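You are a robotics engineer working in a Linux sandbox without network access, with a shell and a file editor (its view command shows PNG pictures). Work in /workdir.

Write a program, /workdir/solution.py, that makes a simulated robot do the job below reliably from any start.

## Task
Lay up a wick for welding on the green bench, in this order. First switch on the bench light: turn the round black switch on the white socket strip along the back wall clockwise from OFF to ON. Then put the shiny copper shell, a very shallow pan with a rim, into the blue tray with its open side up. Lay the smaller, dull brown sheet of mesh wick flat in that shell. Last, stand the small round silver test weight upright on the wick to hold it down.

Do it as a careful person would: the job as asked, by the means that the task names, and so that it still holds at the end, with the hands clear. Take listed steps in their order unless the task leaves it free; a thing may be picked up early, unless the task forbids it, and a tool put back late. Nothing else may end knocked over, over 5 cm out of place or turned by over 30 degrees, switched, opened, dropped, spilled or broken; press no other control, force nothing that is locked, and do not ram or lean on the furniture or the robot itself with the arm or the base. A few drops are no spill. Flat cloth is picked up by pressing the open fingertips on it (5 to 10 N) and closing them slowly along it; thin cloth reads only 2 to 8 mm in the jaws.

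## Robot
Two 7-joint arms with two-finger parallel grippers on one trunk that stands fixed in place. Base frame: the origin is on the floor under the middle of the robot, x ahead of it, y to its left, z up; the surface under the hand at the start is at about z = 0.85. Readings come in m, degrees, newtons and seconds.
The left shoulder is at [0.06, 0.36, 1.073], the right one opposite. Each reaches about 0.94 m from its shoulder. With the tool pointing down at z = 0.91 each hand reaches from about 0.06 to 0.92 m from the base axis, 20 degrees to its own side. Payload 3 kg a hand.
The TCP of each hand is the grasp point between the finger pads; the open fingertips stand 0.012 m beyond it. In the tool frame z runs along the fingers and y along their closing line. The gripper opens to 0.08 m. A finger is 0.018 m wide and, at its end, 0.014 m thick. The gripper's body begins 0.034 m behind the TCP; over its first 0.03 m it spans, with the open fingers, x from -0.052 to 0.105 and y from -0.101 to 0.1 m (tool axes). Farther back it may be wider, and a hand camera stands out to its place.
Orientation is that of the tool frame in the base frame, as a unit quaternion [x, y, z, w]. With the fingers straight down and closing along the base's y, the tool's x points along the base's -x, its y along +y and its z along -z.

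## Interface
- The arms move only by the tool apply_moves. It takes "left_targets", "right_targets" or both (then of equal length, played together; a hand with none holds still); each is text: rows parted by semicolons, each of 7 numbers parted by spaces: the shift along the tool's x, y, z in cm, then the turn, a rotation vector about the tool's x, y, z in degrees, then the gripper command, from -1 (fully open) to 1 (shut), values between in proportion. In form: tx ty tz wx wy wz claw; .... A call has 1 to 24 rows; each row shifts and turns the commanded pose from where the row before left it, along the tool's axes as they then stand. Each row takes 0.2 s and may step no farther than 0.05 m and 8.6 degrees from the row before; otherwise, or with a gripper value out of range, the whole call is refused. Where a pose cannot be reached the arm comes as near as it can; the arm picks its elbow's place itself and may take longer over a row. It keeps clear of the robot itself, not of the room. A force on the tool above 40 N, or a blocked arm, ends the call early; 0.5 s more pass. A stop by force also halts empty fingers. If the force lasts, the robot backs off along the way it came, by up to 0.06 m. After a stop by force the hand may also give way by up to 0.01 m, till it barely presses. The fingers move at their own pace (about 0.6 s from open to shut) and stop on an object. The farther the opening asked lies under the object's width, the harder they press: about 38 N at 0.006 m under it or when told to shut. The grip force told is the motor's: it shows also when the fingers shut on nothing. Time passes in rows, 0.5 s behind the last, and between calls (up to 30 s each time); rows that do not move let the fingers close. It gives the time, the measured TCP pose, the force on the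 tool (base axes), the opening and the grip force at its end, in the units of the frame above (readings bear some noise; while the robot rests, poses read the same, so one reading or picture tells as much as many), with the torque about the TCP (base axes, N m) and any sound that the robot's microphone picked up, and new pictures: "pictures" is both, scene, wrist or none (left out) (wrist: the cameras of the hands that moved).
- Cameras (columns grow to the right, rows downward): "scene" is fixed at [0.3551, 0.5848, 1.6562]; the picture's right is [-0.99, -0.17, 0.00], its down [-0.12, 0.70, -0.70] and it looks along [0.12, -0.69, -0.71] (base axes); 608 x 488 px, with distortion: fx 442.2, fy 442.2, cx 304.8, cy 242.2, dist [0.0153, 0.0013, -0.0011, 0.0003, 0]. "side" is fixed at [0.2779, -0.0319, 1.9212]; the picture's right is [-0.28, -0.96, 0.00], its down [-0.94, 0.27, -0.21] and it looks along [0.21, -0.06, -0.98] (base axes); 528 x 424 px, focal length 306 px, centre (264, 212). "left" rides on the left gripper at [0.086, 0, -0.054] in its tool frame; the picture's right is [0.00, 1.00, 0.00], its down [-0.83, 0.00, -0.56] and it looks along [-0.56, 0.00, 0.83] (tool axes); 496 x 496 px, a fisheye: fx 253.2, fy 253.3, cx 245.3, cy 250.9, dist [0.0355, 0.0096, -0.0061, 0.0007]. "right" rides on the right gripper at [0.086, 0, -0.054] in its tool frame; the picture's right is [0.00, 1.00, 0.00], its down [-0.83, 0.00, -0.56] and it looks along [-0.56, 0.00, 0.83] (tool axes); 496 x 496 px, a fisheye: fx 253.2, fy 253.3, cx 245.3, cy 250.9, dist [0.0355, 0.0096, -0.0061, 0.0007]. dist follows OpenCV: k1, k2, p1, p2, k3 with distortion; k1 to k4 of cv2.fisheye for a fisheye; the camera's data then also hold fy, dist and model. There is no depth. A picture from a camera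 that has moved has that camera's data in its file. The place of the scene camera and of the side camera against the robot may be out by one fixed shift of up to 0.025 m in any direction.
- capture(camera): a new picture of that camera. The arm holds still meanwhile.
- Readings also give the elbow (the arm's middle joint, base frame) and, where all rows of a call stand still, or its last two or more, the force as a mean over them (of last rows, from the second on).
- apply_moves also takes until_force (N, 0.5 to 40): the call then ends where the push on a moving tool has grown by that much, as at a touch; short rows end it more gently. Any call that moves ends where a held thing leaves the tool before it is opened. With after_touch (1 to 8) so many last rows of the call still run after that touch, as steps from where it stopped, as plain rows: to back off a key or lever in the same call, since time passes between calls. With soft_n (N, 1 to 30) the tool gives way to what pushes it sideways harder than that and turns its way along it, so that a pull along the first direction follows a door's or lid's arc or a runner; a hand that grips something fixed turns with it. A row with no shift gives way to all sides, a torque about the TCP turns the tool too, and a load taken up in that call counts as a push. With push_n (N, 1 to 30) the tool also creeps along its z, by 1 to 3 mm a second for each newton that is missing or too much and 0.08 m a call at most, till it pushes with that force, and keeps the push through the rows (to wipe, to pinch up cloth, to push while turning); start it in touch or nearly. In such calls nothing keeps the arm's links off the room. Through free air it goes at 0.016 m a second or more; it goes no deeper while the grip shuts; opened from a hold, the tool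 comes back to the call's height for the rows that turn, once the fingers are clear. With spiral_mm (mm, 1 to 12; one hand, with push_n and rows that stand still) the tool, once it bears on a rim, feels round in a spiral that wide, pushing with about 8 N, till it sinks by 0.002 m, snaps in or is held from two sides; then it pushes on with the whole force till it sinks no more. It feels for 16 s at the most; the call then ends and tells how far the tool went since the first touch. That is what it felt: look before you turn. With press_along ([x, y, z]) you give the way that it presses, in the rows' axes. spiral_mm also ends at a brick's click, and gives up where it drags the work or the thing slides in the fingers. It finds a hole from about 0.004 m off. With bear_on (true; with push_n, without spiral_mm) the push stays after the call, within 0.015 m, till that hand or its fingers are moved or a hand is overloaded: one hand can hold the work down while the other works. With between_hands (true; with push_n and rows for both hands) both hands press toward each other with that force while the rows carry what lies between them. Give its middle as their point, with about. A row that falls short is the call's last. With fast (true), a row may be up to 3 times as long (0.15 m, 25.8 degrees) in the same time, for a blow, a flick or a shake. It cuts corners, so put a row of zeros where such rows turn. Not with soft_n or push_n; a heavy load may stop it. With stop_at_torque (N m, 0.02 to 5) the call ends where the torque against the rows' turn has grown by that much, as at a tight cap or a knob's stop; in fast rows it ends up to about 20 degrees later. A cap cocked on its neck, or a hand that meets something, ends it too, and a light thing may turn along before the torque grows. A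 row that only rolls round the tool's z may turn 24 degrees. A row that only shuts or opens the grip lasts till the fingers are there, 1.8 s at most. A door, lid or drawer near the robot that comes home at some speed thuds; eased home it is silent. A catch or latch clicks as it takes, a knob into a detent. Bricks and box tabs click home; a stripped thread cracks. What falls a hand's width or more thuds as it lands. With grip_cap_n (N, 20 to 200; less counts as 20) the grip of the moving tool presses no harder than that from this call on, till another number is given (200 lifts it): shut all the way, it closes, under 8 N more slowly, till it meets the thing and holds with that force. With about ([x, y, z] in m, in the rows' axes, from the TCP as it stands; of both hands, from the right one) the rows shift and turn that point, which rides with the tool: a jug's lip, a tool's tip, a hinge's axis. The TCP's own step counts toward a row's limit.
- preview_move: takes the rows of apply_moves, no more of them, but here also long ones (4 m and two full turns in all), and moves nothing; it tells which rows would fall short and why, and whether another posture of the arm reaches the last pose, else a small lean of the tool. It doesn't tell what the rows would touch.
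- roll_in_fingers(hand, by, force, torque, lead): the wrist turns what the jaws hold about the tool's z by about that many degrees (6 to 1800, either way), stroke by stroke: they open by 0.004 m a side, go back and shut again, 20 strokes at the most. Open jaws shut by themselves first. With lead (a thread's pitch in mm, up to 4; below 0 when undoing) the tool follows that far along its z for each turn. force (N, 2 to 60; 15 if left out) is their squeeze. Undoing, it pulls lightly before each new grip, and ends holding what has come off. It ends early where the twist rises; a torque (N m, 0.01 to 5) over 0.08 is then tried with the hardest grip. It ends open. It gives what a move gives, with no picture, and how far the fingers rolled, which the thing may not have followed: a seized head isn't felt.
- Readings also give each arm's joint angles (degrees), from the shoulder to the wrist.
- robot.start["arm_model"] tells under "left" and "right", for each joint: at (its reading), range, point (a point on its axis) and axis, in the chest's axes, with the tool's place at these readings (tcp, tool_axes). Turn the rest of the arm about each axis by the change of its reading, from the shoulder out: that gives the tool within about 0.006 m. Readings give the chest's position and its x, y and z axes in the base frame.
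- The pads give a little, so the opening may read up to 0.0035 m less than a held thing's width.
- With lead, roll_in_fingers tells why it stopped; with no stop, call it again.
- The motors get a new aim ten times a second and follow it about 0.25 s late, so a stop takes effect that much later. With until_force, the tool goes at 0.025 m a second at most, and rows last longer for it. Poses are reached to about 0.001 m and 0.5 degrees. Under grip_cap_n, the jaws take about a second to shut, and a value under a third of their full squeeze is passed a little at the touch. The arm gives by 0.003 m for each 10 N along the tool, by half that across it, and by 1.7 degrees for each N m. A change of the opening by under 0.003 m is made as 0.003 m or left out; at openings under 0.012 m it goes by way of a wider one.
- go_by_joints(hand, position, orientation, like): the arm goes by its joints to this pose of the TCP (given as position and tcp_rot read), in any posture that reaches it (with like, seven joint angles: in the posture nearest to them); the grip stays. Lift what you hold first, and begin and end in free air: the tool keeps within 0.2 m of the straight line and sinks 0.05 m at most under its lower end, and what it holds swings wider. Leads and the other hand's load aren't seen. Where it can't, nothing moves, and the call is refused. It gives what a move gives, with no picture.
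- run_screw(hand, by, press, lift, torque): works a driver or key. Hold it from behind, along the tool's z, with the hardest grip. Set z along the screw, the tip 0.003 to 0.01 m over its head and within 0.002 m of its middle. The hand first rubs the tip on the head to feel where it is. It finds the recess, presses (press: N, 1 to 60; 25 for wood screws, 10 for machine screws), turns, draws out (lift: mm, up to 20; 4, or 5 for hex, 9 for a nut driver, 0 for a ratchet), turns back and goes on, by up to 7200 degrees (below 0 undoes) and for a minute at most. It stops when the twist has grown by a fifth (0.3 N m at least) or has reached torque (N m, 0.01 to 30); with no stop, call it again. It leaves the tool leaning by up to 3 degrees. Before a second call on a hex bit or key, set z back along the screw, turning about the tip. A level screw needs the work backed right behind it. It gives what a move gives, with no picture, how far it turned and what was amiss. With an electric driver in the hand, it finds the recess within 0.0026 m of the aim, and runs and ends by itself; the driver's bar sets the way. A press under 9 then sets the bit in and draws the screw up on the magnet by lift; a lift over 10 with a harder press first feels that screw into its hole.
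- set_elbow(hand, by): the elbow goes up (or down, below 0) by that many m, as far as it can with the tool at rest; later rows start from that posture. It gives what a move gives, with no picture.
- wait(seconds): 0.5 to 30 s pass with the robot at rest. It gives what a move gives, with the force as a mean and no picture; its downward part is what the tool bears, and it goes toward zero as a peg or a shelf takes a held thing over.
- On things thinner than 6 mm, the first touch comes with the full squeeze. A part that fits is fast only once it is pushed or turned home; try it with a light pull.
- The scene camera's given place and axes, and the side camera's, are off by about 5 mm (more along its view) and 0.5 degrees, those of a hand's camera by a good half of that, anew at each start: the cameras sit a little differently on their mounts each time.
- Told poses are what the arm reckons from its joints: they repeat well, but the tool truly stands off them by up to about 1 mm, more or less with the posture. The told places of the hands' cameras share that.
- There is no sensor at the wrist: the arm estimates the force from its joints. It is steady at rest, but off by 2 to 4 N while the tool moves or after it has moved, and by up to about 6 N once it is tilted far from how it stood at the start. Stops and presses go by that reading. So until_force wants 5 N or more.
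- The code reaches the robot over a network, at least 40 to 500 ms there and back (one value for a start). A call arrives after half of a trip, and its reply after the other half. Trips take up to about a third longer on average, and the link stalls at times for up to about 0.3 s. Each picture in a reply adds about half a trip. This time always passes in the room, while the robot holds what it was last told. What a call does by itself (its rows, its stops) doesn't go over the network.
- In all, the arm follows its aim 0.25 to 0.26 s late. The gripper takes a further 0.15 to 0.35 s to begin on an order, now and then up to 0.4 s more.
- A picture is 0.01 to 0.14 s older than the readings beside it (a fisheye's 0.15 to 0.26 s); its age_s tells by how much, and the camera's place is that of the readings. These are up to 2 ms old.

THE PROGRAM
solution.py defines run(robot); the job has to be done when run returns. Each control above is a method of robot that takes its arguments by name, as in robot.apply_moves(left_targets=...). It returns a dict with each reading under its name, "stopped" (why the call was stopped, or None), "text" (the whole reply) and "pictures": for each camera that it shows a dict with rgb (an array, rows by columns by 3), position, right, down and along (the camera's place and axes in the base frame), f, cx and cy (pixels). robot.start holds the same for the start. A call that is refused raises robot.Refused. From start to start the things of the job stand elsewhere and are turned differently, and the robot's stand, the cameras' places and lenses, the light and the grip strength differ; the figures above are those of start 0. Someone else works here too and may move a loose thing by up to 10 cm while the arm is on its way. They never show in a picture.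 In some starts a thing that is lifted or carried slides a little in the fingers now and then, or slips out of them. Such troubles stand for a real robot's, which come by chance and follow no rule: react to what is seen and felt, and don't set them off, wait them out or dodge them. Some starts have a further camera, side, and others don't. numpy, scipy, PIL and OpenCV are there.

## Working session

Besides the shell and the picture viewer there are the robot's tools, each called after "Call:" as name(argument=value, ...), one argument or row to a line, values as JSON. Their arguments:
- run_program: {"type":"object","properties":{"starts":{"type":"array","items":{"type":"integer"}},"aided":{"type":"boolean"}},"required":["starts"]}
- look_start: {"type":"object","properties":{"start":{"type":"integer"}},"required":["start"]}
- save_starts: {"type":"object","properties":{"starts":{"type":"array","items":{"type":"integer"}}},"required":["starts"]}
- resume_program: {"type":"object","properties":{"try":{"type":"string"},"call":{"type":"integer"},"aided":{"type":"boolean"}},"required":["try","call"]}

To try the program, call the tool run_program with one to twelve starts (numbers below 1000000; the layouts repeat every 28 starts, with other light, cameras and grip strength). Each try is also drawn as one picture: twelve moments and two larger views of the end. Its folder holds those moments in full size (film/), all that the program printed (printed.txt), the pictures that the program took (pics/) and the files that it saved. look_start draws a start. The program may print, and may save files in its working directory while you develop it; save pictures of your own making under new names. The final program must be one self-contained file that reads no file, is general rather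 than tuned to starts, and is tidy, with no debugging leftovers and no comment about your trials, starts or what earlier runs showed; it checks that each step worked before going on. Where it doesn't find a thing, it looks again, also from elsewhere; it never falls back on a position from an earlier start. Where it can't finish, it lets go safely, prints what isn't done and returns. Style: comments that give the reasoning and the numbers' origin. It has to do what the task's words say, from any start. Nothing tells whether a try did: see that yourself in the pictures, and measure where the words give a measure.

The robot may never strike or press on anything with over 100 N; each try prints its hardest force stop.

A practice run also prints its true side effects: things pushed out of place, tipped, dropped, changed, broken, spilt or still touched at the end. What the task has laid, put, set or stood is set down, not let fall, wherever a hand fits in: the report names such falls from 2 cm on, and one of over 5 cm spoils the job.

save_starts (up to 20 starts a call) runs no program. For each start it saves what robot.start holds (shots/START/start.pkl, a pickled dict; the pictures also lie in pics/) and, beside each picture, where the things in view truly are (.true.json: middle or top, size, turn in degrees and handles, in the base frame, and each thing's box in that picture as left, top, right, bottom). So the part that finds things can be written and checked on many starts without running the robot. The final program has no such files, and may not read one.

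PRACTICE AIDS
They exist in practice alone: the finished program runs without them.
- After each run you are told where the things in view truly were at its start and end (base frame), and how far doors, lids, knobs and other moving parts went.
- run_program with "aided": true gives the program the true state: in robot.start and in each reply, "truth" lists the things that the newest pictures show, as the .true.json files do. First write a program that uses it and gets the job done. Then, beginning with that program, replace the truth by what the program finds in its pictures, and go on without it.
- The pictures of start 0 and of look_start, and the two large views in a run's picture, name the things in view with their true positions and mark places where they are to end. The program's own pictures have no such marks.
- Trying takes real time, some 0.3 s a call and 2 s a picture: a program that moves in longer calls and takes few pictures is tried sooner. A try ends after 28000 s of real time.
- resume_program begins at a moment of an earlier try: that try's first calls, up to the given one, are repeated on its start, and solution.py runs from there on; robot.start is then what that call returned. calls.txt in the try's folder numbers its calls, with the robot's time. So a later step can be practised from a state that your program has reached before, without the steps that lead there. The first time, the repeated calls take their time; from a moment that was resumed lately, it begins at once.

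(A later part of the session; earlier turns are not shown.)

```bash
cd /workdir && cat src/h_job.py
```

```text
# ---------------------------------------------------------------------------------------------- the job

JAWS = {"shell": OPEN, "wick": 0.070, "weight": 0.056}  # the opening that each thing is approached with
SQUEEZE = {"shell": 20, "wick": 20, "weight": 40}  # N; the thin parts get the lightest grip there is
GRIP_HEIGHT = {"shell": TIP, "wick": TIP, "weight": 0.020}  # the TCP above the thing's underside
KINDS = {kind.name: kind for kind in (TRAY, SHELL, WICK, WEIGHT)}


class Job:
    """Stacks the things. A `load` is a held thing, with its place and heading in the axes of the level hand."""

    def __init__(self, arms, bench):
        self.arms, self.bench = arms, bench
        self.arm = arms[0]  # the one at work
        self.failed = []  # arm and heading of grips that went wrong, so that another is tried next

    # -- taking

    def goals(self, kind):
        """Places and headings for a thing, each with a price."""
        tray, shell = self.bench.things["tray"], self.bench.things["shell"]
        if kind is SHELL:  # square to the tray, near its middle
            return [(tray.place + tray.axes @ [x, y, TRAY_FLOOR - BENCH], tray.yaw + yaw, 0.05 * np.hypot(x, y))
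                    for x in (0, -0.02, 0.02, -0.04, 0.04) for y in (0, -0.012, 0.012) for yaw in range(0, 360, 90)]
        height = shell.height + WICK.height * (kind is WEIGHT)
        return [(shell.place + height * UP, shell.yaw + yaw, 0) for yaw in range(0, 360, 180 if kind is WICK else 15)]

    def best_grip(self, thing):
        """The best way to grip a thing, as the room round the gripper, the arm and the pose."""
        if thing.name == "weight":
            yaws, shifts = range(0, 360, 15), [0]
        else:  # across the short side; off the middle if something is in the way
            yaws, shifts = (thing.yaw, thing.yaw + 180), (0, -0.01, 0.01, -0.02, 0.02)
        goals = [(place, yaw) for place, yaw, price in self.goals(KINDS[thing.name]) if price == 0]
        points, ways = hand_points(JAWS[thing.name]), []
        for yaw, shift in itertools.product(yaws, shifts):
            pose = np.append(thing.place + shift * thing.axes[:, 0] + GRIP_HEIGHT[thing.name] * UP, yaw)
            room = min(self.bench.room(pose, points, thing.name)[0], ROOMY)
            for arm in self.arms:
                strain = arm.strain(pose, yaw) + min(
                    arm.strain(*goal) + abs(arm.unwind(goal[1], goal[0]) - arm.unwind(yaw, pose)) / 300 for goal in goals)
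                strain += sum(arm is other and abs(wrap(yaw - tried)) < 30 for other, tried in self.failed)
                ways.append((0.002 * strain + 0.15 * abs(shift) - room, room, arm, pose))
        price, *way = min(ways, key=lambda way: way[0])
        return way if price < np.inf else (-np.inf, None, None)

    def rise(self):
        for arm in self.arms:
            if arm.position[2] < 1.09:
                arm.glide([*arm.position[:2], 1.10])

    def come_over(self, arm, pose, width):
        """Brings the hand 10 cm over a pose, and the other one out of the way."""
        self.arm = arm
        if arm.position[2] > 1.05 or np.linalg.norm(arm.position[:2] - pose[:2]) > 0.02 or abs(wrap(arm.yaw - pose[3])) > 20:
            self.rise()
            self.arms[arm is self.arms[0]].park()
            arm.hover(pose, pose[3])
        arm.opening = width
        arm.go(raised(pose, 0.10))

    def approach(self, kind):
        """Brings the open jaws round a thing, following it if it is moved meanwhile."""
        for _ in range(6):
            thing = self.bench.things[kind.name]
            room, arm, pose = self.best_grip(thing)
            if room < 0.003 and kind is not WEIGHT:
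                self.drag_clear(thing)
            elif room < 0:
                raise Trouble(f"there is no room to get at the {kind.name}")
            elif self.close_in(arm, thing, pose):
                return
        raise Trouble(f"the {kind.name} couldn't be got between the fingers")

    def close_in(self, arm, thing, pose):
        """Comes down round a thing in stages, looking at each. False if the grip has to be planned anew."""
        bench, kind = self.bench, KINDS[thing.name]
        self.come_over(arm, pose, JAWS[kind.name])
        for height, allowance in ((0.04, 0.015), (0.008, 0.005), (0, 0.005), (None, 0.003)):
            if height == 0.008 and kind is WEIGHT:
                continue
            if height is None and kind is WEIGHT:  # between the fingers its top is seen edge-on
                return True
            view = arm.bench_view()
            if height == 0.04:  # from up here, the neighbours may be in view too
                for other in (TRAY, WEIGHT):
                    if other is not kind and view.shows(bench.things[other.name]):
                        bench.update(view, other)
            seen = bench.update(view, kind)
            before, thing = thing, bench.things[kind.name]
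            turned = wrap(thing.yaw - before.yaw, 180)
            pose = np.append(thing.place + turn("z", turned) @ (pose[:3] - before.place), pose[3] + turned)
            if (not seen or np.linalg.norm(thing.place - before.place) > allowance or abs(turned) > 6
                    or bench.room(pose, hand_points(JAWS[kind.name]), kind.name)[0] < 0):
                arm.go(arm.at_height(pose[2] + 0.10))
                if seen or bench.update(arm.bench_view(), kind):
                    return False
                raise Trouble(f"the {kind.name} isn't where it was seen")
            if height is None:
                return True
            arm.go(raised(pose, arm.position[2] - pose[2]))
            if height == 0.04:
                arm.go(raised(pose, height))
            elif height or kind is WEIGHT:
                arm.go(raised(pose, height), step=0.01, until_force=8)
            elif abs(arm.seat_tips(pose)) > 0.0025:  # thin things are gripped with the tips on the ground
                self.failed.append((arm, arm.yaw))
                raise Trouble(f"the fingertips didn't reach the ground beside the {kind.name}")

    def drag_clear(self, thing):
        """Slides a flat thing under the fingertips to where the gripper has room round it."""
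        bench, kind, width = self.bench, KINDS[thing.name], 0.012
        others = bench.obstacles(kind.name)
        pulls = []
        for length, heading in itertools.product((0.03, 0.05, 0.07, 0.09), range(0, 360, 30)):
            pull = turn("z", heading)[:, 0] * length
            way = [replace(thing, place=thing.place + pull * share) for share in (0.25, 0.5, 0.75, 1)]
            rim = np.vstack([step.outline() for step in way])
            if bench.on_mat(way[-1].outline()).all() and min(other.outside(rim).min() for other in others) > 0.002:
                if self.best_grip(way[-1])[0] >= ROOMY:
                    pulls.append(pull)
            if len(pulls) >= 3:
                break
        points, ways = hand_points(width), []
        for pull, yaw, x, y in itertools.product(pulls, range(0, 360, 15), (-0.02, 0, 0.02), (-0.015, 0, 0.015)):
            start = np.append(thing.place + thing.axes @ [x, y, thing.height + TIP], yaw)
            if thing.outside(start[:3] + np.outer([-0.013, 0.013], stance(yaw)[:, 1])).max() < -0.009:  # both tips on it
                room = min(bench.room(np.linspace(start, start + [*pull, 0], 4), points, kind.name).min(), ROOMY)
                ways += [(room - 0.05 * np.hypot(x, y) - 0.02 * np.linalg.norm(pull) - 0.002 * arm.strain(start, yaw),
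                          room, arm, start, pull) for arm in self.arms]
        _, room, arm, start, pull = max(ways, key=lambda way: way[0], default=(0,) * 5)
        if room < 0.002:
            raise Trouble(f"there is no room to get at the {kind.name}")
        self.come_over(arm, start, width)
        if bench.confirm(arm.bench_view(), kind):
            arm.go(raised(start, 0.02), step=0.02, until_force=8)
            arm.touch_down(start)
            if bench.confirm(arm.bench_view(), kind):  # on the bare mat the tips would stick
                arm.glide(arm.position + pull, step=0.006, push_n=5)
            arm.glide(arm.position + 0.10 * UP)
        if not bench.update(arm.bench_view(), kind):
            raise Trouble(f"the {kind.name} isn't where it was seen")

    # -- carrying and setting down

    def in_room(self, load):
        """A load as it stands in the room."""
        return replace(load, place=self.arm.position + turn("z", self.arm.yaw) @ load.place, yaw=self.arm.yaw + load.yaw)

    def in_hand(self, view, load):
        """Measures how the load lies in the jaws now, since it may have slid."""
        arm, thing = self.arm, self.in_room(load)
        if not arm.holds():
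            raise Trouble(f"the {load.name} slipped out of the fingers")
        if load.name != "weight":  # it stands on a wide wick, where a few millimetres don't matter
            fitted, sides = fit_outline(view, thing, 0.008, in_air=True)
            if sides[:2].max() > 0.3 and sides[2:].min() > 0.1:
                thing = fitted
        view.hide(thing)
        return replace(thing, place=(thing.place - arm.position) @ turn("z", arm.yaw), yaw=thing.yaw - arm.yaw)

    def setting_pose(self, load):
        """The pose in which the load stands where it belongs."""
        arm, ways = self.arm, []
        points = np.vstack([hand_points(JAWS[load.name]), load.outline() @ stance(0)])
        for place, heading, price in self.goals(KINDS[load.name]):
            yaw = heading - load.yaw
            position = place - turn("z", yaw) @ load.place
            pose = np.append(position, arm.unwind(yaw, position))
            room = self.bench.room(pose, points, "shell", "wick", load.name)[0]
            # The hand comes to this place twice more, so it is worth some way to keep far from the welder.
            welder = min(min(part.outside(position) for part in self.bench.welder[:2]), 0.15)
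            price += 0.002 * arm.strain(position, yaw) + 0.00003 * abs(pose[3] - arm.yaw) - 0.1 * welder
            if room > 0.002 and price < np.inf:
                ways.append((price - min(room, ROOMY) - 0.004 * self.is_over(pose), pose))
        if not ways:
            raise Trouble(f"there is no room to set the {load.name} down")
        return min(ways, key=lambda way: way[0])[1]

    def is_over(self, pose):
        return np.linalg.norm(pose[:2] - self.arm.position[:2]) < 0.008 and abs(pose[3] - self.arm.yaw) < 5

    def way_over(self, load, pose):
        """The legs that lift the load and carry it, level and round whatever is in the way, to over a pose."""
        start = self.arm.at_height(CARRY - load.place[2])
        points = np.vstack([hand_points(load.width), load.outline() @ stance(0)])
        corners = self.bench.route(self.arm, start, raised(pose, start[2] - pose[2]), points, load)
        return [(start, 0.015), *((corner, 0.04) for corner in corners)]

    def carry(self, legs):
        stopped = self.arm.follow(legs)
        if stopped:
            raise Trouble(f"the {self.arm.side} hand was stopped on its way: {stopped}")

    def stand_back(self, pose, points, *apart):
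        """The pose up to 6 cm behind this one from which the camera looks straight down past the fingers."""
        for back in (0.06, 0.045, 0.03, 0.015, 0):
            behind = pose - np.append(back * stance(pose[3])[:, 0], 0)
            room = self.bench.room(np.linspace(pose, behind, 4), points, *apart).min()
            if room > 0.008 and self.arm.strain(behind, pose[3]) < np.inf:
                break
        return behind

    def aim(self, load):
        """Measures the load and what it goes on, both in one picture. Gives the load and its setting pose."""
        arm, bench = self.arm, self.bench
        below = TRAY if load.name == "shell" else SHELL
        for _ in range(3):
            view = arm.bench_view()
            load = self.in_hand(view, load)
            if not bench.confirm(view, below):  # it has been moved
                points = np.vstack([hand_points(load.width), load.outline() @ stance(0)])
                arm.go(self.stand_back(arm.pose, points, load.name))
                view = arm.bench_view()
                load = self.in_hand(view, load)
                bench.update(view, TRAY)
                if not bench.update(view, below):
                    raise Trouble(f"the {below.name} isn't where it was seen")
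            pose = self.setting_pose(load)
            if self.is_over(pose):
                return load, pose
            self.carry(self.way_over(load, pose))
        raise Trouble(f"the {load.name} couldn't be brought over its place")

    def release(self, load):
        """Notes where the load has been left, opens the jaws and lifts the hand off it."""
        arm, thing = self.arm, replace(self.in_room(load), pitch=0.0)
        self.bench.things[load.name] = replace(thing, place=np.append(thing.place[:2], self.bench.ground(thing)))
        arm.open(load.width + 0.010)
        arm.glide(arm.position + 0.02 * UP, step=0.005)
        arm.opening = OPEN
        arm.go(arm.at_height(BENCH + 0.085))

    def move(self, kind):
        """Takes a thing to its place. If that goes wrong while it is held, it is put back where it lay."""
        self.approach(kind)
        arm, source = self.arm, self.arm.pose
        along = ((self.bench.things[kind.name].place - arm.position) @ turn("z", arm.yaw))[0]
        load = replace(kind, place=np.array([along * (kind is not WEIGHT), 0, -GRIP_HEIGHT[kind.name]]))
        legs = self.way_over(load, self.setting_pose(load))
        arm.shut(kind.width, SQUEEZE[kind.name])
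        arm.holding = kind
        try:
            if not arm.holds():
                self.failed.append((arm, arm.yaw))
                raise Trouble(f"the jaws closed to {arm.width * 1000:.0f} mm, not on the {kind.name}")
            self.carry(legs)
            load, pose = self.aim(load)
            arm.touch_down(pose)
            _say("touch", load.name, round((arm.position - pose[:3])[2] * 1000, 1), (load.place * 1000).round(1), round(load.yaw, 1), round(load.pitch, 1))
        except Trouble:
            if arm.holds():
                self.carry(self.way_over(load, source))
                arm.touch_down(source)
            raise
        finally:
            self.release(load)

    # -- checking

    def review(self, kind):
        """Sees where a thing has got to, and that what lies under it hasn't been disturbed."""
        arm, bench = self.arm, self.bench
        arm.opening = OPEN
        for height in (0.085, 0.17):
            arm.go(arm.at_height(max(BENCH + height, arm.position[2])))
            arm.go(self.stand_back(arm.pose, hand_points(OPEN)))
            view = arm.bench_view()
            bench.update(view, TRAY)
            if kind is WICK and bench.in_place(WICK) and bench.update(view, SHELL):
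                return
            if bench.update(view, kind):
                return
        self.rise()
        bench.survey(self.arms, [TRAY, kind])

    def lay_up(self):
        """Always does the first step that the pictures don't show as done."""
        for _ in range(8):
            todo = [kind for kind in (SHELL, WICK, WEIGHT) if not self.bench.in_place(kind)]
            if not todo:
                return
            try:
                self.move(todo[0])
                self.failed = []
            except Trouble as trouble:
                print(f"With the {todo[0].name}:", trouble)
            self.review(todo[0])
        raise Trouble(f"the {todo[0].name} could not be placed")


def run(robot):
    arms = [Arm(robot, "left"), Arm(robot, "right")]
    try:
        bench = Bench(switch_on(arms))
        bench.survey(arms, KINDS.values())
        job = Job(arms, bench)
        job.lay_up()
        job.rise()
    except Trouble as trouble:
        print("Not done:", trouble)
```

```bash
cd /workdir && cat src/d_things.py src/g_bench.py
```

```text
# ---------------------------------------------------------------------------------------------- the things, seen

@dataclass(frozen=True, eq=False)
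class Thing:
    """A loose thing as a box. `place` is the middle of its underside, `yaw` the heading of its long side."""
    name: str
    colour: str
    length: float
    width: float
    height: float
    brim: float = 0.0  # height of the edge that makes its outline
    corner: float = 0.0  # radius of its upright edges
    place: np.ndarray = None
    yaw: float = 0.0
    pitch: float = 0.0

    @property
    def axes(self):
        return turn("z", self.yaw) @ turn("y", self.pitch)

    def outside(self, points):
        """How far points lie outside its footprint; negative inside."""
        beyond = np.abs((points - self.place) @ self.axes[:, :2]) - [self.length / 2, self.width / 2] + self.corner
        return np.linalg.norm(np.maximum(beyond, 0), axis=-1) + np.minimum(beyond.max(axis=-1), 0) - self.corner

    def distance(self, points):
        """How far points lie beside or above it; negative inside."""
        beside, above = self.outside(points), points[..., 2] - self.place[2] - self.height
        return np.hypot(np.maximum(beside, 0), np.maximum(above, 0)) + np.minimum(np.maximum(beside, above), 0)

    def outline(self):
        """Points round its underside."""
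        along = np.linspace(-1, 1, 9)
        ring = [(a, b, 0) for end in (-1, 1) for t in along for a, b in ((end, t), (t, end))]
        return self.place + (np.array(ring) * [self.length / 2, self.width / 2, 0]) @ self.axes.T


# Shell and wick both range from dark brown to white glare with the light, so their sizes tell them apart.
SHELL = Thing("shell", "copper", 0.090, 0.070, 0.0035, brim=0.0013)
WICK = Thing("wick", "copper", 0.076, 0.056, 0.0013, brim=0.0013)
TRAY = Thing("tray", "blue", 0.220, 0.160, 0.028, brim=0.025)
WEIGHT = Thing("weight", "grey", 0.029, 0.029, 0.044, corner=0.0145)
TRAY_FLOOR = BENCH + 0.004
TRAY_WALL = 0.006
SHELL_RIM = 0.003
WEIGHT_KNOB_RADIUS = 0.0102
WEIGHT_SHOULDER = 0.027  # height of the bright edge of the weight's body


def box_corners(low, high):
    return np.array(list(itertools.product(*zip(low, high))))


class BenchView(View):
    """A view of the bench, with a map for each colour: 1 where it is, 0 where not, NaN where the hand hides it."""

    def __init__(self, picture, arm):
        super().__init__(picture, arm.mount_error)
        if arm.tints is None:  # the camera's first view of the bench, from high up, gives its colour cast
            tints, middle = self.tints(), plan_grid((0.3, -0.3), (0.55, 0.2), 0.005, BENCH)
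            arm.tints = np.median(tints[GRIPPER_BODY], axis=(0, 1)), np.nanmedian(self.sample(tints, middle), axis=(0, 1))
        grey, mat = arm.tints
        self.red, blue = np.moveaxis(self.tints() - grey, 2, 0)
        self.green = grey[0] - mat[0]  # about 0.33; copper lies about 0.45 to the other side of grey
        white = self.rgb[..., :2].min(axis=2) > 240  # glare on either metal
        maps = {"copper": np.maximum(0.5 + (self.red - 0.03) / 0.3, white),
                "blue": 0.5 + (blue - 0.22) / 0.25,
                "grey": np.maximum(np.minimum(2 + 2.5 * self.red / self.green, 2.5 - 8 * np.maximum(self.red, blue)), white)}
        hidden = self.hidden_by(arm)
        self.maps = {name: np.where(hidden, np.nan, np.clip(m, 0, 1)).astype(np.float32) for name, m in maps.items()}

    def hidden_by(self, arm):
        """The pixels taken up by the fingers, the gripper's body and the black outside the lens's circle."""
        hidden = np.ones(self.rgb.shape[:2], np.uint8)
        cv2.circle(hidden, np.round(self.centre).astype(int).tolist(), 272, 0, -1)
        gap = arm.width / 2
        parts = [box_corners([-0.010, gap - 0.001, -0.012], [0.011, gap + 0.016, 0.013]),
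                 np.vstack([box_corners([-0.011, gap + 0.004, -0.012], [0.012, gap + 0.018, -0.008]),
                            box_corners([-0.011, gap + 0.010, -0.036], [0.015, gap + 0.040, -0.026])])]
        for part, mirror in itertools.product(parts, ([1, 1, 1], [1, -1, 1])):
            pixels = self.project(arm.position + (part * mirror) @ arm.axes.T)
            cv2.fillConvexPoly(hidden, cv2.convexHull(np.round(pixels).astype(np.int32)), 1)
        across = np.linspace(-0.2, 0.2, 41)
        edge = self.project(arm.position + np.outer(across, arm.axes[:, 1]) + arm.axes @ [0.026, 0, -0.035])
        cv2.fillPoly(hidden, [np.round([*edge, (700, 700), (-200, 700)]).astype(np.int32)], 1)
        return hidden > 0

    def shows(self, thing):
        """Whether the whole top of a thing is in view."""
        return not np.isnan(self.sample(self.maps["grey"], thing.outline()[None] + thing.height * UP)).any()

    def hide(self, thing):
        """Counts what a held thing covers as hidden."""
        corners = self.project(np.vstack([thing.outline(), thing.outline() + thing.height * UP]))
        cover = cv2.fillConvexPoly(np.zeros(self.rgb.shape[:2], np.uint8), cv2.convexHull(corners.astype(np.int32)), 1)
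        for values in self.maps.values():
            values[cv2.dilate(cover, disc(5)) > 0] = np.nan


def plan_grid(low, high, step, height):
    x, y = np.meshgrid(np.arange(low[0], high[0], step), np.arange(low[1], high[1], step))
    return np.stack([x, y, np.full_like(x, height)], axis=-1)


def band(depth, inner, outer):
    """Template that answers 1 to a colour that fills `inner` inside an outline and none of `outer` outside it."""
    inside, outside = (-inner[1] < depth) & (depth < -inner[0]), (outer[0] < depth) & (depth < outer[1])
    return (inside / inside.sum() - outside / outside.sum()).astype(np.float32)


def search_outline(view, kind, low, high, foot, allowed):
    """The pose between the corners `low` and `high` that fits a flat box best, with its score of up to 1."""
    step = 0.002 if kind.length < 0.1 else 0.004
    reach = np.hypot(kind.length, kind.width) / 2 + 5 * step
    grid = plan_grid(np.subtract(low, reach), np.add(high, reach), step, foot + 0.7 * kind.brim)
    seen = np.nan_to_num(view.sample(view.maps[kind.colour], grid), nan=0.5)
    span = np.arange(-int(reach / step), int(reach / step) + 1) * step
    x, y = np.meshgrid(span, span)
    barred = ~allowed(grid)
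    best, best_score = None, -np.inf
    for yaw in range(0, 180, 5):
        cos, sin = np.cos(np.radians(yaw)), np.sin(np.radians(yaw))
        depth = np.maximum(abs(x * cos + y * sin) - kind.length / 2, abs(y * cos - x * sin) - kind.width / 2) / step
        score = cv2.filter2D(seen, -1, band(depth, (0.5, 3), (1, 3.5)), borderType=cv2.BORDER_REPLICATE) - barred
        cell = np.unravel_index(score.argmax(), score.shape)
        if score[cell] > best_score:
            best, best_score = replace(kind, place=np.append(grid[cell][:2], foot), yaw=float(yaw)), score[cell]
    return best, best_score


def fit_outline(view, guess, slack, in_air=False):
    """Fits a flat box to its colour's edges, which may be `slack` off. Gives it and the share of each side seen.

    The sides come in the order +x, -x, +y, -y of the box. A thing `in_air` gets its height and pitch too.
    """
    half = np.array([guess.length, guess.width, 0]) / 2
    normals = np.repeat([[1.0, 0, 0], [-1, 0, 0], [0, 1, 0], [0, -1, 0]], 20, axis=0)
    tangents = np.cross(UP, normals)
    spots = normals * half + tangents * (half - 0.008) * np.tile(np.linspace(-1, 1, 20), 4)[:, None]  # not the corners
    pixel = 1000 * np.linalg.norm(guess.place - view.origin) / view.focal[0]  # its size there, in mm
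    # How firmly x, y, z (mm), yaw and pitch are held to the guess. Even on the ground the height may give a
    # little, since from close by the box's size tells its distance better than the camera's told place does.
    stiffness = np.array([0.05, 0.05, 0.1, 0.05, 0.1] if in_air else [0.05, 0.05, 3 * pixel, 0.05, 20])

    def posed(change):
        return replace(guess, place=guess.place + change[:3] / 1000, yaw=guess.yaw + change[3], pitch=guess.pitch + change[4])

    thing, change = guess, np.zeros(5)
    for reach in (slack, slack / 2, slack / 3):
        outward = normals @ thing.axes.T
        # A wall that faces the camera ends the outline at its foot, any other at its top.
        faces_camera = np.sum((view.origin - thing.place - spots @ thing.axes.T) * outward, axis=1) > 0
        rim = spots + np.outer(~faces_camera, UP * thing.brim)
        offsets = np.linspace(-reach, reach, 41)
        probes = (thing.place + rim @ thing.axes.T)[:, None] + offsets[:, None] * outward[:, None]
        level = view.sample(view.maps[thing.colour], probes) - 0.5
        falls = (level[:, :-1] > 0) & (level[:, 1:] <= 0)
        found = np.flatnonzero(falls.any(axis=1))
        if len(found) < 12:
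            return guess, np.zeros(4)
        index = np.where(falls, np.abs(offsets[:-1]), np.inf).argmin(axis=1)[found]
        share = level[found, index] / (level[found, index] - level[found, index + 1])
        sights = probes[found, index] + share[:, None] * (probes[found, index + 1] - probes[found, index]) - view.origin

        def misses(change):  # between each line of sight and its side; the colours bleed out by half a pixel
            trial = posed(change)
            across = np.cross(sights, tangents[found] @ trial.axes.T)
            gaps = np.sum((trial.place + rim[found] @ trial.axes.T - view.origin) * across, axis=1)
            return 1000 * gaps / np.linalg.norm(across, axis=1) + pixel / 2

        change = least_squares(lambda c: np.append(np.arcsinh(2 * misses(c) / pixel) * pixel / 2, stiffness * c), change).x
        thing = posed(change)
    agree = found[np.abs(misses(change)) < 0.5 + 1.2 * pixel]
    if not in_air:
        thing = posed(change * [1, 1, 0, 1, 0])
    return thing, np.bincount(agree // 20, minlength=4) / 20


def search_weight(view, kind, low, high, foot, allowed):
    """The likeliest place of the upright weight, with its score of up to 1.

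    Its sides mirror whatever it stands on. Only the top of its knob and its shoulder look grey.
    """
    step = 0.001
    span = np.arange(-22, 23) * step
    radius = np.hypot(*np.meshgrid(span, span))
    layers = np.dstack([view.red / view.green / 0.6, np.log(view.rgb.mean(axis=2) + 8) / 0.45]).astype(np.float32)
    score = 0
    for height, edge, inner, outer, share in ((kind.height, WEIGHT_KNOB_RADIUS, (0.5, 11), (5.5, 10), 0.6),
                                              (WEIGHT_SHOULDER, kind.width / 2, (0.5, 4), (0.5, 4.5), 0.4)):
        grid = plan_grid(np.subtract(low, 0.03), np.add(high, 0.03), step, foot + height)
        # Glare makes the mat look grey too, so a spot also has to stand out from the 7 cm around it.
        odd = 0
        for layer in cv2.split(np.nan_to_num(view.sample(layers, grid))):
            coded = np.clip(60 + 14 * layer, 0, 255).astype(np.uint8)
            odd = np.hypot(odd, (coded.astype(np.float32) - cv2.medianBlur(coded, 71)) / 14)
        seen = np.nan_to_num(view.sample(view.maps["grey"], grid) * np.minimum(odd, 1), nan=0.2)
        score += share * cv2.filter2D(seen, -1, band((radius - edge) / step, inner, outer))
    score -= ~allowed(grid)
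    cell = np.unravel_index(score.argmax(), score.shape)
    return replace(kind, place=np.append(grid[cell][:2], foot)), score[cell]


# ---------------------------------------------------------------------------------------------- the bench

# The spot welder is bolted to the bench, so it stands in a fixed place from the light switch:
# name, x from, x to, y from, y to (all from the switch's foot), height above the bench.
WELDER = [("box", -0.381, -0.138, -0.311, -0.089, 0.157), ("power knob", -0.410, -0.380, -0.220, -0.180, 0.080),
          ("feet", -0.381, -0.138, -0.335, -0.062, 0.005), ("base plate", -0.390, -0.140, -0.520, -0.340, 0.050),
          ("head", -0.340, -0.140, -0.500, -0.380, 0.280), ("lever", -0.290, -0.230, -0.510, -0.460, 0.450)]
MAT_LOW, MAT_HIGH = np.array([-0.718, -0.60]), np.array([-0.22, 0.32])  # front and left edge, and as far as is searched
ROOMY = 0.012  # more room than this is worth no detour
CARRY = BENCH + TRAY.height + 0.012  # a carried thing's underside passes this high, just over the tray's rim


def hand_points(width):
    """Points on the underside of the gripper, in tool axes, with the jaws at `width`."""
    profile = np.array([(0, TIP), (0.014, TIP), (0.016, -0.008), (0.040, -0.032)])  # outwards and up along a finger
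    profile = np.vstack([np.linspace(a, b, 6) for a, b in zip(profile, profile[1:])])
    fingers = [(x, side * (width / 2 + out), z) for x in (-0.010, 0.010) for side in (-1, 1) for out, z in profile]
    body = [(x, y, -0.034) for x in np.linspace(-0.03, 0.03, 5) for y in np.linspace(-0.101, 0.101, 15)]
    camera = [(x, y, -0.034) for x in (-0.052, 0.045, 0.06, 0.075, 0.09, 0.105) for y in (-0.02, 0, 0.02)]
    return np.array(fingers + body + camera)


class Bench:
    """What stands where on the bench, as last seen."""

    def __init__(self, switch):
        self.low, self.high = switch[:2] + MAT_LOW, switch[:2] + MAT_HIGH
        self.welder = [Thing(name, "", x1 - x0, y1 - y0, height,
                             place=np.array([switch[0] + (x0 + x1) / 2, switch[1] + (y0 + y1) / 2, BENCH]))
                       for name, x0, x1, y0, y1, height in WELDER]
        self.things = {}

    def on_mat(self, points):
        inside = np.all((self.low < points[..., :2]) & (points[..., :2] < self.high), axis=-1)
        return inside & np.all([part.outside(points) > 0.012 for part in self.welder], axis=0)

    def obstacles(self, *apart):
        """Everything but the named things, with the tray as its four walls."""
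        found = self.welder + [thing for name, thing in self.things.items() if name not in (*apart, "tray")]
        tray = self.things["tray"]
        for side in (-1, 1):
            found += [replace(tray, length=TRAY_WALL, place=tray.place + tray.axes[:, 0] * side * (tray.length - TRAY_WALL) / 2),
                      replace(tray, width=TRAY_WALL, place=tray.place + tray.axes[:, 1] * side * (tray.width - TRAY_WALL) / 2)]
        return found

    def room(self, poses, points, *apart):
        """The room that tool points have in each of these poses."""
        poses = np.atleast_2d(poses)
        cloud = poses[:, None, :3] + points @ (turn("z", poses[:, 3]) @ stance(0)).transpose(0, 2, 1)
        # The welder is known to a few millimetres only, and its knob must not be brushed.
        return np.min([thing.distance(cloud).min(axis=1) - 0.005 * (thing in self.welder)
                       for thing in self.obstacles(*apart)], axis=0)

    def ground(self, thing):
        """The height of what a thing would lie on at its place."""
        tray, shell = self.things.get("tray"), self.things.get("shell")
        if tray is None or thing.name == "tray" or tray.outside(thing.place) > 0:
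            return BENCH
        if shell is None or thing.name == "shell" or shell.outside(thing.place) > 0:
            return TRAY_FLOOR
        return TRAY_FLOOR + SHELL.height + WICK.height * (thing.name == "weight")

    def in_place(self, kind):
        """Whether a thing, as last seen, is where the job wants it."""
        below, margin = {SHELL: ("tray", TRAY_WALL - 0.002), WICK: ("shell", SHELL_RIM), WEIGHT: ("wick", 0)}[kind]
        return self.things[below].outside(self.things[kind.name].outline()).max() < -margin

    def find(self, view, kind, near=None, foot=BENCH):
        """Searches a view for a thing, within 12 cm of `near` or all over the mat. Gives it, or None, and its score."""
        low, high = (self.low, self.high) if near is None else (near[:2] - 0.12, near[:2] + 0.12)
        search = search_weight if kind is WEIGHT else search_outline
        thing, score = search(view, kind, low, high, foot, self.on_mat)
        if self.ground(thing) != foot:
            thing, score = search(view, kind, thing.place[:2] - 0.02, thing.place[:2] + 0.02, self.ground(thing), self.on_mat)
        if kind is WEIGHT:
            return (thing if score > 0.5 else None), score
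        thing, sides = fit_outline(view, thing, 0.018 if kind is TRAY else 0.006)
        # A wick's outline fits two sides of the shell, so a true find needs a third.
        return (thing if score > 0.68 and np.sort(sides)[1] > 0.3 else None), score

    def update(self, view, kind):
        """Looks for a known thing about where it was. Tells whether it was seen."""
        place = self.things[kind.name].place
        thing, _ = self.find(view, kind, place, place[2])
        if thing:
            self.things[kind.name] = thing
        return thing is not None

    def confirm(self, view, kind):
        """Measures a flat thing anew by what the hand leaves in view. Tells whether it is still there."""
        known, slack = self.things[kind.name], 0.012 if kind is TRAY else 0.006
        thing, sides = fit_outline(view, known, slack)
        seen = sides[:2].max() > 0.25 and sides[2:].max() > 0.1 and np.linalg.norm(thing.place - known.place) < slack
        if seen:
            self.things[kind.name] = thing
        return seen

    def survey(self, arms, kinds):
        """Finds these things anew from high up, looking from more places for as long as one is missing."""
        missing = list(kinds)
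        for x, y, height, yaw in ((0.38, 0.20, 1.12, 0), (0.33, 0.33, 1.10, 25), (0.47, 0.17, 1.10, -15), (0.40, 0.27, 1.22, 50)):
            views = []
            for arm in sorted(arms, key=lambda arm: -arm.sign * arm.position[1]):  # first the one that may be in the way
                arm.hover([x, -arm.sign * y], arm.sign * yaw, height)
                views.append(arm.bench_view())
            for kind in list(missing):
                found = [(score, thing) for thing, score in (self.find(view, kind) for view in views) if thing]
                if found:
                    self.things[kind.name] = max(found, key=lambda item: item[0])[1]
                    missing.remove(kind)
            if not missing:
                return
        raise Trouble("not found: " + ", ".join(kind.name for kind in missing))

    def route(self, arm, start, end, points, load):
        """Level poses that take a load from `start` to `end`: clear of everything, and over as little as may be."""
        stops = [start[:3], end[:3], *plan_grid(self.low + 0.04, self.high, 0.05, start[2]).reshape(-1, 3)]
        stops.sort(key=lambda stop: np.linalg.norm(stop - start[:3]) + np.linalg.norm(stop - end[:3]))
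        below, ways = self.obstacles(load.name, "shell"), []
        for stop in stops:  # the hand turns at the stop
            corners = np.array([start, [*stop, start[3]], [*stop, end[3]], end])
            if not all(arm.can_take(corner) for corner in corners[1:3]):
                continue
            poses = np.vstack([np.linspace(a, b, 2 + int(np.linalg.norm((b - a) / [0.016, 0.016, 1, 8])))
                               for a, b in zip(corners, corners[1:])])
            room = self.room(poses, points, load.name)
            over = sum(np.sum(thing.outside(poses[:, :3]) < load.length / 2) for thing in below)
            if room.min() > 0.002:
                ways.append((len(poses) + 3 * over + 1000 * np.maximum(ROOMY - room, 0).sum(), corners))
            if len(ways) == 25:
                break
        if not ways:
            raise Trouble("no clear way across the bench")
        return min(ways, key=lambda way: way[0])[1]
```

```bash
cd /workdir && cat src/b_view.py src/c_knob.py src/f_switch.py dev/wrap.py src/z_dbg.py dev/off.py dev/build.sh
```

```text
# ---------------------------------------------------------------------------------------------- pictures

# Outline of one black finger pad with the jaws fully open, in pixels from the picture's centre, for a camera
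# that sits exactly as drawn. The other pad is its mirror image. The pads' middles are 0.09 m apart.
PAD_OUTLINE = np.array([(116.4, 66.9), (95.8, 69.1), (93.4, 73.6), (94.0, 77.4), (90.0, 82.1), (88.8, 87.6),
                        (89.2, 95.4), (90.6, 100.1), (94.6, 104.1), (93.1, 109.4), (97.1, 121.0), (114.5, 119.5),
                        (129.5, 95.2), (119.4, 70.4)])
PAD_MIDDLE = np.array([107.0, 94.0])
PAD_SPAN = 0.09
GRIPPER_BODY = np.s_[455:480, 200:300]  # plain grey, at the bottom of every wrist picture


class View:
    """One picture of a wrist camera, with its fisheye model."""

    def __init__(self, picture, mount_error=(0, 0, 0)):
        self.rgb = picture["rgb"].astype(np.float32)
        self.axes = np.array([picture["right"], picture["down"], picture["along"]], float).T
        self.origin = picture["position"] + self.axes @ mount_error
        self.focal = np.array([picture["f"], picture["fy"]])
        self.centre = np.array([picture["cx"], picture["cy"]])
        self.lens = [*picture["dist"][::-1], 1.0]

    def project(self, points):
        local = (points - self.origin) @ self.axes
        off_axis = np.linalg.norm(local[..., :2], axis=-1) + 1e-12
        angle = np.arctan2(off_axis, local[..., 2])
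        scale = angle * np.polyval(self.lens, angle ** 2) / off_axis
        return local[..., :2] * scale[..., None] * self.focal + self.centre

    def ray(self, pixel):
        flat = (pixel - self.centre) / self.focal
        angle = bent = np.linalg.norm(flat) + 1e-12
        for _ in range(6):
            angle = bent / np.polyval(self.lens, angle ** 2)
        return self.axes @ np.append(flat / bent * np.sin(angle), np.cos(angle))

    def sample(self, image, points):
        """The values of an image of this view at a grid of points in the room."""
        pixels = self.project(points).astype(np.float32)
        return cv2.remap(image, pixels, None, cv2.INTER_LINEAR, borderValue=np.nan)

    def tints(self):
        """Red and blue against green, as logarithms: shade leaves them alone, a colour cast only shifts them."""
        level = np.log(cv2.GaussianBlur(self.rgb, (0, 0), 0.6) + 8)
        return level[..., [0, 2]] - level[..., [1]]

    def lightness(self):
        """From 0 for the black pads to 1 for anything half as bright as the gripper's body."""
        grey = self.rgb.mean(axis=2)
        return np.clip((grey / np.median(grey[GRIPPER_BODY]) - 0.2) / 0.3, 0, 1).astype(np.float32)

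    def find_mount_error(self, lightness):
        """How far the camera sits off its told place, in its own axes, judged by where the open pads appear."""
        zoom, half, search = 4, 34, 24  # the search covers 10 mm, about four times the usual error
        pad = np.zeros((2 * half * zoom + 1,) * 2, np.uint8)
        cv2.fillPoly(pad, [np.round((PAD_OUTLINE - PAD_MIDDLE + half) * zoom).astype(np.int32)], 1)
        inner = pad - cv2.erode(pad, disc(4 * zoom))
        outer = cv2.dilate(pad, disc(4 * zoom)) - pad
        template = (outer / outer.sum() - inner / inner.sum()).astype(np.float32)
        span = np.arange(-(half + search) * zoom, (half + search) * zoom + 1) / zoom
        size = 1.0  # of the pads in this picture, known after the first round
        for _ in range(2):
            told, seen = [], []
            for mirror in ([-1, 1], [1, 1]):
                grid = self.centre + mirror * (PAD_MIDDLE + size * np.stack(np.meshgrid(span, span), axis=-1))
                patch = cv2.remap(lightness, grid.astype(np.float32), None, cv2.INTER_LINEAR)
                best = cv2.minMaxLoc(cv2.matchTemplate(patch, template, cv2.TM_CCORR))[3]
                for rays, offset in ((told, 0), (seen, size * (np.array(best) / zoom - search))):
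                    ray = self.ray(self.centre + mirror * (PAD_MIDDLE + offset)) @ self.axes
                    rays.append(ray / ray[2])
            told, seen = ((a + b) / 2 * PAD_SPAN / (b[0] - a[0]) for a, b in (told, seen))
            size = np.linalg.norm(told) / np.linalg.norm(seen)
        return told - seen


def crossing(lines):
    """The point nearest to all lines (origin, direction), and how far the farthest of them passes from it."""
    across = [np.eye(3) - np.outer(direction, direction) for _, direction in lines]
    point = np.linalg.lstsq(sum(across), sum(a @ origin for a, (origin, _) in zip(across, lines)), rcond=None)[0]
    return point, max(np.linalg.norm(a @ (point - origin)) for a, (origin, _) in zip(across, lines))


# ---------------------------------------------------------------------------------------------- the switch, seen

KNOB_RADIUS = 0.0175
KNOB_FRONT = 0.026  # the bar of the knob stands this far proud of the socket strip
KNOB_BODY = 0.010  # and its round body, whose outline is seen, this far on average


def knob_candidates(view):
    """Lines of sight to round black spots on a bright ground, each with its angular radius and roundness."""
    grey = cv2.GaussianBlur(view.rgb.mean(axis=2), (0, 0), 0.7)
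    ground = cv2.morphologyEx(grey, cv2.MORPH_CLOSE, disc(17))
    dark = (grey < 0.45 * ground) & (ground > 0.4 * np.percentile(grey, 98))
    found = []
    for outline in cv2.findContours(dark.astype(np.uint8), cv2.RETR_EXTERNAL, cv2.CHAIN_APPROX_NONE)[0]:
        middle, radius = cv2.minEnclosingCircle(outline)
        roundness = cv2.contourArea(cv2.convexHull(outline)) / (np.pi * radius ** 2 + 1e-9)
        if radius > 4 and roundness > 0.55:  # the black plug on the strip hangs together with its cord
            found.append(((view.origin, view.ray(np.array(middle))), radius / view.focal[0], roundness))
    return found


def find_knobs(views):
    """Places on the back wall where two views agree on a spot of the knob's size, the roundest first."""
    found = []
    for first, second in itertools.combinations([knob_candidates(view) for view in views], 2):
        for pair in itertools.product(first, second):
            point, miss = crossing([line for line, _, _ in pair])
            radii = [angle * np.linalg.norm(point - line[0]) for line, angle, _ in pair]
            on_wall = 0.75 < point[0] < 1.15 and abs(point[1]) < 0.45 and 0.1 < point[2] - BENCH < 0.35
            if on_wall and miss < 0.006 and all(0.75 < radius / KNOB_RADIUS < 1.4 for radius in radii):
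                found.append((sum(roundness for _, _, roundness in pair), point + [KNOB_BODY, 0, 0]))
    return [point for _, point in sorted(found, key=lambda item: -item[0])]


def read_knob(view, foot):
    """Reads a close view of the knob whose foot on the strip is about at `foot`.

    Gives the lines of sight to the middle of its body and to its white pointer, and the pointer's slant:
    about -45 at OFF (up and left), +45 at ON.
    """
    step, half = 0.0004, 110
    span = np.arange(-half, half + 1) * step
    right, down = np.meshgrid(span, span)
    wall = foot + np.stack([np.full_like(right, -KNOB_BODY), -right, -down], axis=-1)
    grey = view.sample(view.rgb, wall).mean(axis=2)
    dark = cv2.morphologyEx((grey < 0.45 * np.percentile(grey, 80)).astype(np.uint8), cv2.MORPH_OPEN, disc(5))
    outlines = cv2.findContours(dark, cv2.RETR_EXTERNAL, cv2.CHAIN_APPROX_NONE)[0]
    shape = np.zeros_like(dark)
    if outlines:  # the pointer cuts a notch into the outline, which the hull closes
        cv2.fillConvexPoly(shape, cv2.convexHull(max(outlines, key=cv2.contourArea)), 1)
    body = cv2.morphologyEx(shape, cv2.MORPH_OPEN, disc(0.85 * KNOB_RADIUS / step))
    if not 0.7 < body.sum() * step ** 2 / (np.pi * KNOB_RADIUS ** 2) < 1.5:
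        raise Trouble("no round knob in the close view")
    marks = cv2.morphologyEx(grey, cv2.MORPH_TOPHAT, disc(8)) * shape
    labels, count = ndimage.label(marks > 0.5 * marks.max())
    best = None
    for label in range(1, count + 1):
        mark = marks * (labels == label)
        spread = np.cov([right.ravel(), -down.ravel()], aweights=mark.ravel(), bias=True)
        variances, directions = np.linalg.eigh(spread)
        width, length = np.sqrt(12 * np.abs(variances))
        if 0.008 < length < 0.017 and 0.0015 < width < 0.005 and (best is None or mark.sum() > best[0].sum()):
            best = mark, wrap(np.degrees(np.arctan2(*directions[:, 1])), 180)
    if best is None:
        raise Trouble("no pointer on the knob")
    sights = [np.average(wall.reshape(-1, 3), axis=0, weights=w.ravel()) - view.origin for w in (body, best[0])]
    return [(view.origin, sight / np.linalg.norm(sight)) for sight in sights], best[1]


# ---------------------------------------------------------------------------------------------- the switch, turned

# How each hand comes at the knob: pitch, yaw, roll, and a posture in which the wrist passes 2 cm or more
# from the welder's box. The left wrist can only make the quarter turn with its camera on top.
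KNOB_STANCES = {"left": (12, -10, 180, [38, 72, -52, 48, -35, -10, -93]),
                "right": (20, -6, 0, [50, 82, -75, 50, 50, 15, 25])}
CAMERA_IN_TOOL = np.array([0.086, 0.0, -0.054])


def inspect_knob(arm, foot, offset):
    """Reads the knob with the camera at `offset` from its foot, looking from under the fingers."""
    *_, roll, like = KNOB_STANCES[arm.side]
    axes = stance(-6, 25)
    arm.jump(foot + offset - axes @ CAMERA_IN_TOOL, axes, [*like[:6], like[6] + roll])
    return read_knob(arm.view(), foot)


def measure_knob(arm, foot):
    """The knob's foot on the strip and its pointer's slant, from three close views."""
    pointers = []
    for offset in ([-0.26, 0, 0.07], [-0.19, 0.06, 0.02], [-0.17, 0, 0]):
        ((origin, sight), pointer), slant = inspect_knob(arm, foot, offset)
        pointers.append(pointer)
        if len(pointers) == 3:  # the pointer gives the depth, the view along the axis gives the middle
            point, miss = crossing(pointers)
            if miss > 0.002:
                raise Trouble("the views of the pointer don't agree")
            foot = point + [KNOB_FRONT, 0, 0]
        foot = origin + sight * (foot[0] - KNOB_BODY - origin[0]) / sight[0] + [KNOB_BODY, 0, 0]
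    return foot, slant


def turn_knob(arm, foot, slant):
    """Grips the knob's bar, 9 mm thick, and turns it from `slant` clockwise to its stop at ON."""
    pitch, yaw, roll, like = KNOB_STANCES[arm.side]
    forward = stance(yaw, pitch)[:, 2]
    grip = foot + [0.008 - KNOB_FRONT, 0, 0] - TIP * forward  # fingertips 8 mm down the bar, 6 short of the body

    def stand_off(back, up, twist):
        arm.jump(grip - back * forward + up * UP, stance(yaw, pitch, roll + twist),
                 [*like[:6], like[6] + arm.sign * twist])

    arm.open(0.026)
    stand_off(0.06, 0.04, slant)
    stand_off(0.02, 0, slant)
    arm.glide(grip, stance(yaw, pitch, roll + slant), step=0.002, until_force=8)
    try:
        if (grip - arm.position) @ forward > 0.006:
            raise Trouble("the fingers didn't get over the knob's bar")
        arm.shut(0.009, 20)
        if not 0.005 < arm.width < 0.014:
            raise Trouble("the jaws didn't close on the knob's bar")
        sweep = 49 - slant  # 4 degrees past ON make up for the give of pads and wrist
        arm.play([[0, 0, 0, 0, 0, sweep / 24]] * 24, stop_at_torque=0.9)
    finally:
        arm.open(0.026)
        arm.glide(arm.position - 0.015 * forward + 0.003 * UP, step=0.005)
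        arm.glide(arm.position - 0.02 * forward + 0.04 * UP, step=0.01)
        stand_off(0.07, 0.06, 0)


def switch_on(arms):
    """Finds the light switch and turns it on. Gives its foot on the strip."""
    views = []
    for x, y, z in ((0.55, 0.17, 1.25), (0.60, 0.24, 1.20), (0.48, 0.14, 1.30)):
        for arm in arms:
            arm.jump([x, -arm.sign * y, z], stance(arm.sign * 12, 50), [20, -10, 10, 120, 0, 35, 20])
            views.append(arm.view())
        for foot in find_knobs(views)[:2]:
            # The left arm keeps farther from the welder, so it does the work wherever it reaches.
            arm, other = arms if np.linalg.norm(foot - arms[0].shoulder) < 0.968 else arms[::-1]
            other.park()
            try:
                for _ in range(3):
                    foot, slant = measure_knob(arm, foot)
                    if slant < 35:
                        turn_knob(arm, foot, slant)
                        _, slant = inspect_knob(arm, foot, [-0.17, 0, 0])
                    if slant > 35:
                        return foot
            except Trouble as trouble:
                print("At the switch:", trouble)
            finally:
                arm.open()
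                arm.jump([0.55, -arm.sign * 0.2, 1.25], stance(0, 70), [20, -10, 10, 120, 0, 55, 20])
    raise Trouble("the light switch could not be turned on")



# ------------------------------------------------------------------ dev wrapper
import pickle as _pk, time as _time
np.set_printoptions(precision=4,suppress=True,linewidth=200)
_TR={}; _LOG=[]; _VERB=True
_OUT=None
def _say(*a):
    global _OUT
    _OUT=_OUT or open('trace.txt','w'); _print(*a,file=_OUT,flush=True)
import builtins; _print=builtins.print
def print(*a):
    if a[0] not in ('slid','touch'): _print(*a)
    _say('>>',*a)
def T(name): return _TR.get(name,{})
class _Proxy:
    def __init__(s,r):
        s._r=r; s.Refused=r.Refused; s.start=s._note('start',{},r.start)
    def _note(s,n,kw,rep):
        for t in rep.get('truth',[]) or []:
            if 'centre' in t: _TR[t['name']]=t
        d={k:v for k,v in rep.items() if k not in('pictures','arm_model')}; d['pics']=list(rep.get('pictures') or {}); d['call']=n; d['kw']=kw; d['known']=dict(_TR); _LOG.append(d)
        if _VERB and n not in('capture','start','preview_move'):
            h=kw.get('hand') or ('left' if 'left_targets' in kw else 'right')
            extra=[l[:90] for l in rep['text'].split('\n') if l and not l.startswith(('stops so far','pictures','left_','right_','chest','clock','left joints','right joints'))]
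            _say(f"  [{len(_LOG)-1}] {rep['clock']:.0f} {n[:5]} {h[0]} {np.array(rep[h+'_position'])} F{np.round(rep[h+'_ft_force']).astype(int)} w{rep[h+'_gripper_width']:.4f} q{np.round(rep[h+'_joint angles']).astype(int)}",*extra)
        return {k:v for k,v in rep.items() if k!='truth'}
    def __getattr__(s,n):
        f=getattr(s._r,n)
        return lambda **kw: s._note(n,kw,f(**kw))
_run=run
def run(robot):
    try: _run(_Proxy(robot))
    finally: _pk.dump(_LOG,open('log.pkl','wb'))

_NM={'shell':'clean shell','wick':'mesh wick','tray':'wick tray','weight':'test weight'}
def _err(t):
    tt=T(_NM[t.name])
    return '' if not tt else f"err {((t.place[:2]-tt['centre'][:2])*1000).round(1)} z{(t.place[2]-tt['foot_top_z'][0])*1000:.1f} y{wrap(t.yaw-tt['yaw'],180):.1f} tilt{tt['tilt']}" if 'foot_top_z' in tt else '?'
_find=Bench.find
def _f(self,view,kind,near=None,foot=BENCH):
    t,s=_find(self,view,kind,near,foot); _say(f'      find {kind.name} {s:.2f}',*((t.place,round(t.yaw,1),_err(t)) if t else ())); return t,s
Bench.find=_f
_fit=fit_outline
def fit_outline(view,thing,slack,in_air=False):
    t,s=_fit(view,thing,slack,in_air); _say(f'        fit {t.name} air{int(in_air)} {s} pitch {t.pitch:.1f}',_err(t)); return t,s
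import sys; sys.path.insert(0,'/workdir/dev')
import numpy as np, cv2
import prog as P
P._say=lambda *a:None
from log import pics
from mont import mont
np.set_printoptions(precision=4,suppress=True,linewidth=200)
NM={'shell':'clean shell','wick':'mesh wick','tray':'wick tray','weight':'test weight'}
class FA(P.Arm):
    def __init__(s,side):
        s.side=side; s.mount_error=np.zeros(3); s.pad_pictures=[]; s.tints=None
def views(run,only=None):
    A={s:FA(s) for s in('left','right')}
    for side,e,p in pics(run):
        a=A[side]; a.read(e)
        for k in('position','right','down','along'): p[k]=np.array(p[k])
        a.calibrate(p)
        if e['i']>0 and a.axes[2,2]<-0.3 and (a.tints is not None or a.axes[2,2]<-0.99):
            if a.tints is None or only is None or e['i'] in only:
                v=P.BenchView(p,a); v.file=p['file']
                if only is None or e['i'] in only: yield e,a,v
def true(e,name):
    t=e['known'].get(NM[name])
    k={'shell':P.SHELL,'wick':P.WICK,'tray':P.TRAY,'weight':P.WEIGHT}[name]
    return P.replace(k,place=np.array([*t['centre'][:2],t['foot_top_z'][0]]),yaw=t['yaw'])
def draw(v,things,zoom=3,box=None,img=None):
    im=cv2.resize(np.uint8(v.rgb if img is None else img),None,fx=zoom,fy=zoom,interpolation=cv2.INTER_CUBIC)
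    for t,c in things:
        for h in(0,t.height):
            for q in v.project(t.outline()+h*P.UP): cv2.circle(im,tuple(np.round((q+.5)*zoom-.5).astype(int)),1,c,-1)
    if box: im=im[box[1]*zoom:box[3]*zoom,box[0]*zoom:box[2]*zoom]
    return im
cd /workdir; cat src/[a-y]_*.py $1 dev/wrap.py > solution.py; cat src/[a-y]_*.py > dev/prog.py
```

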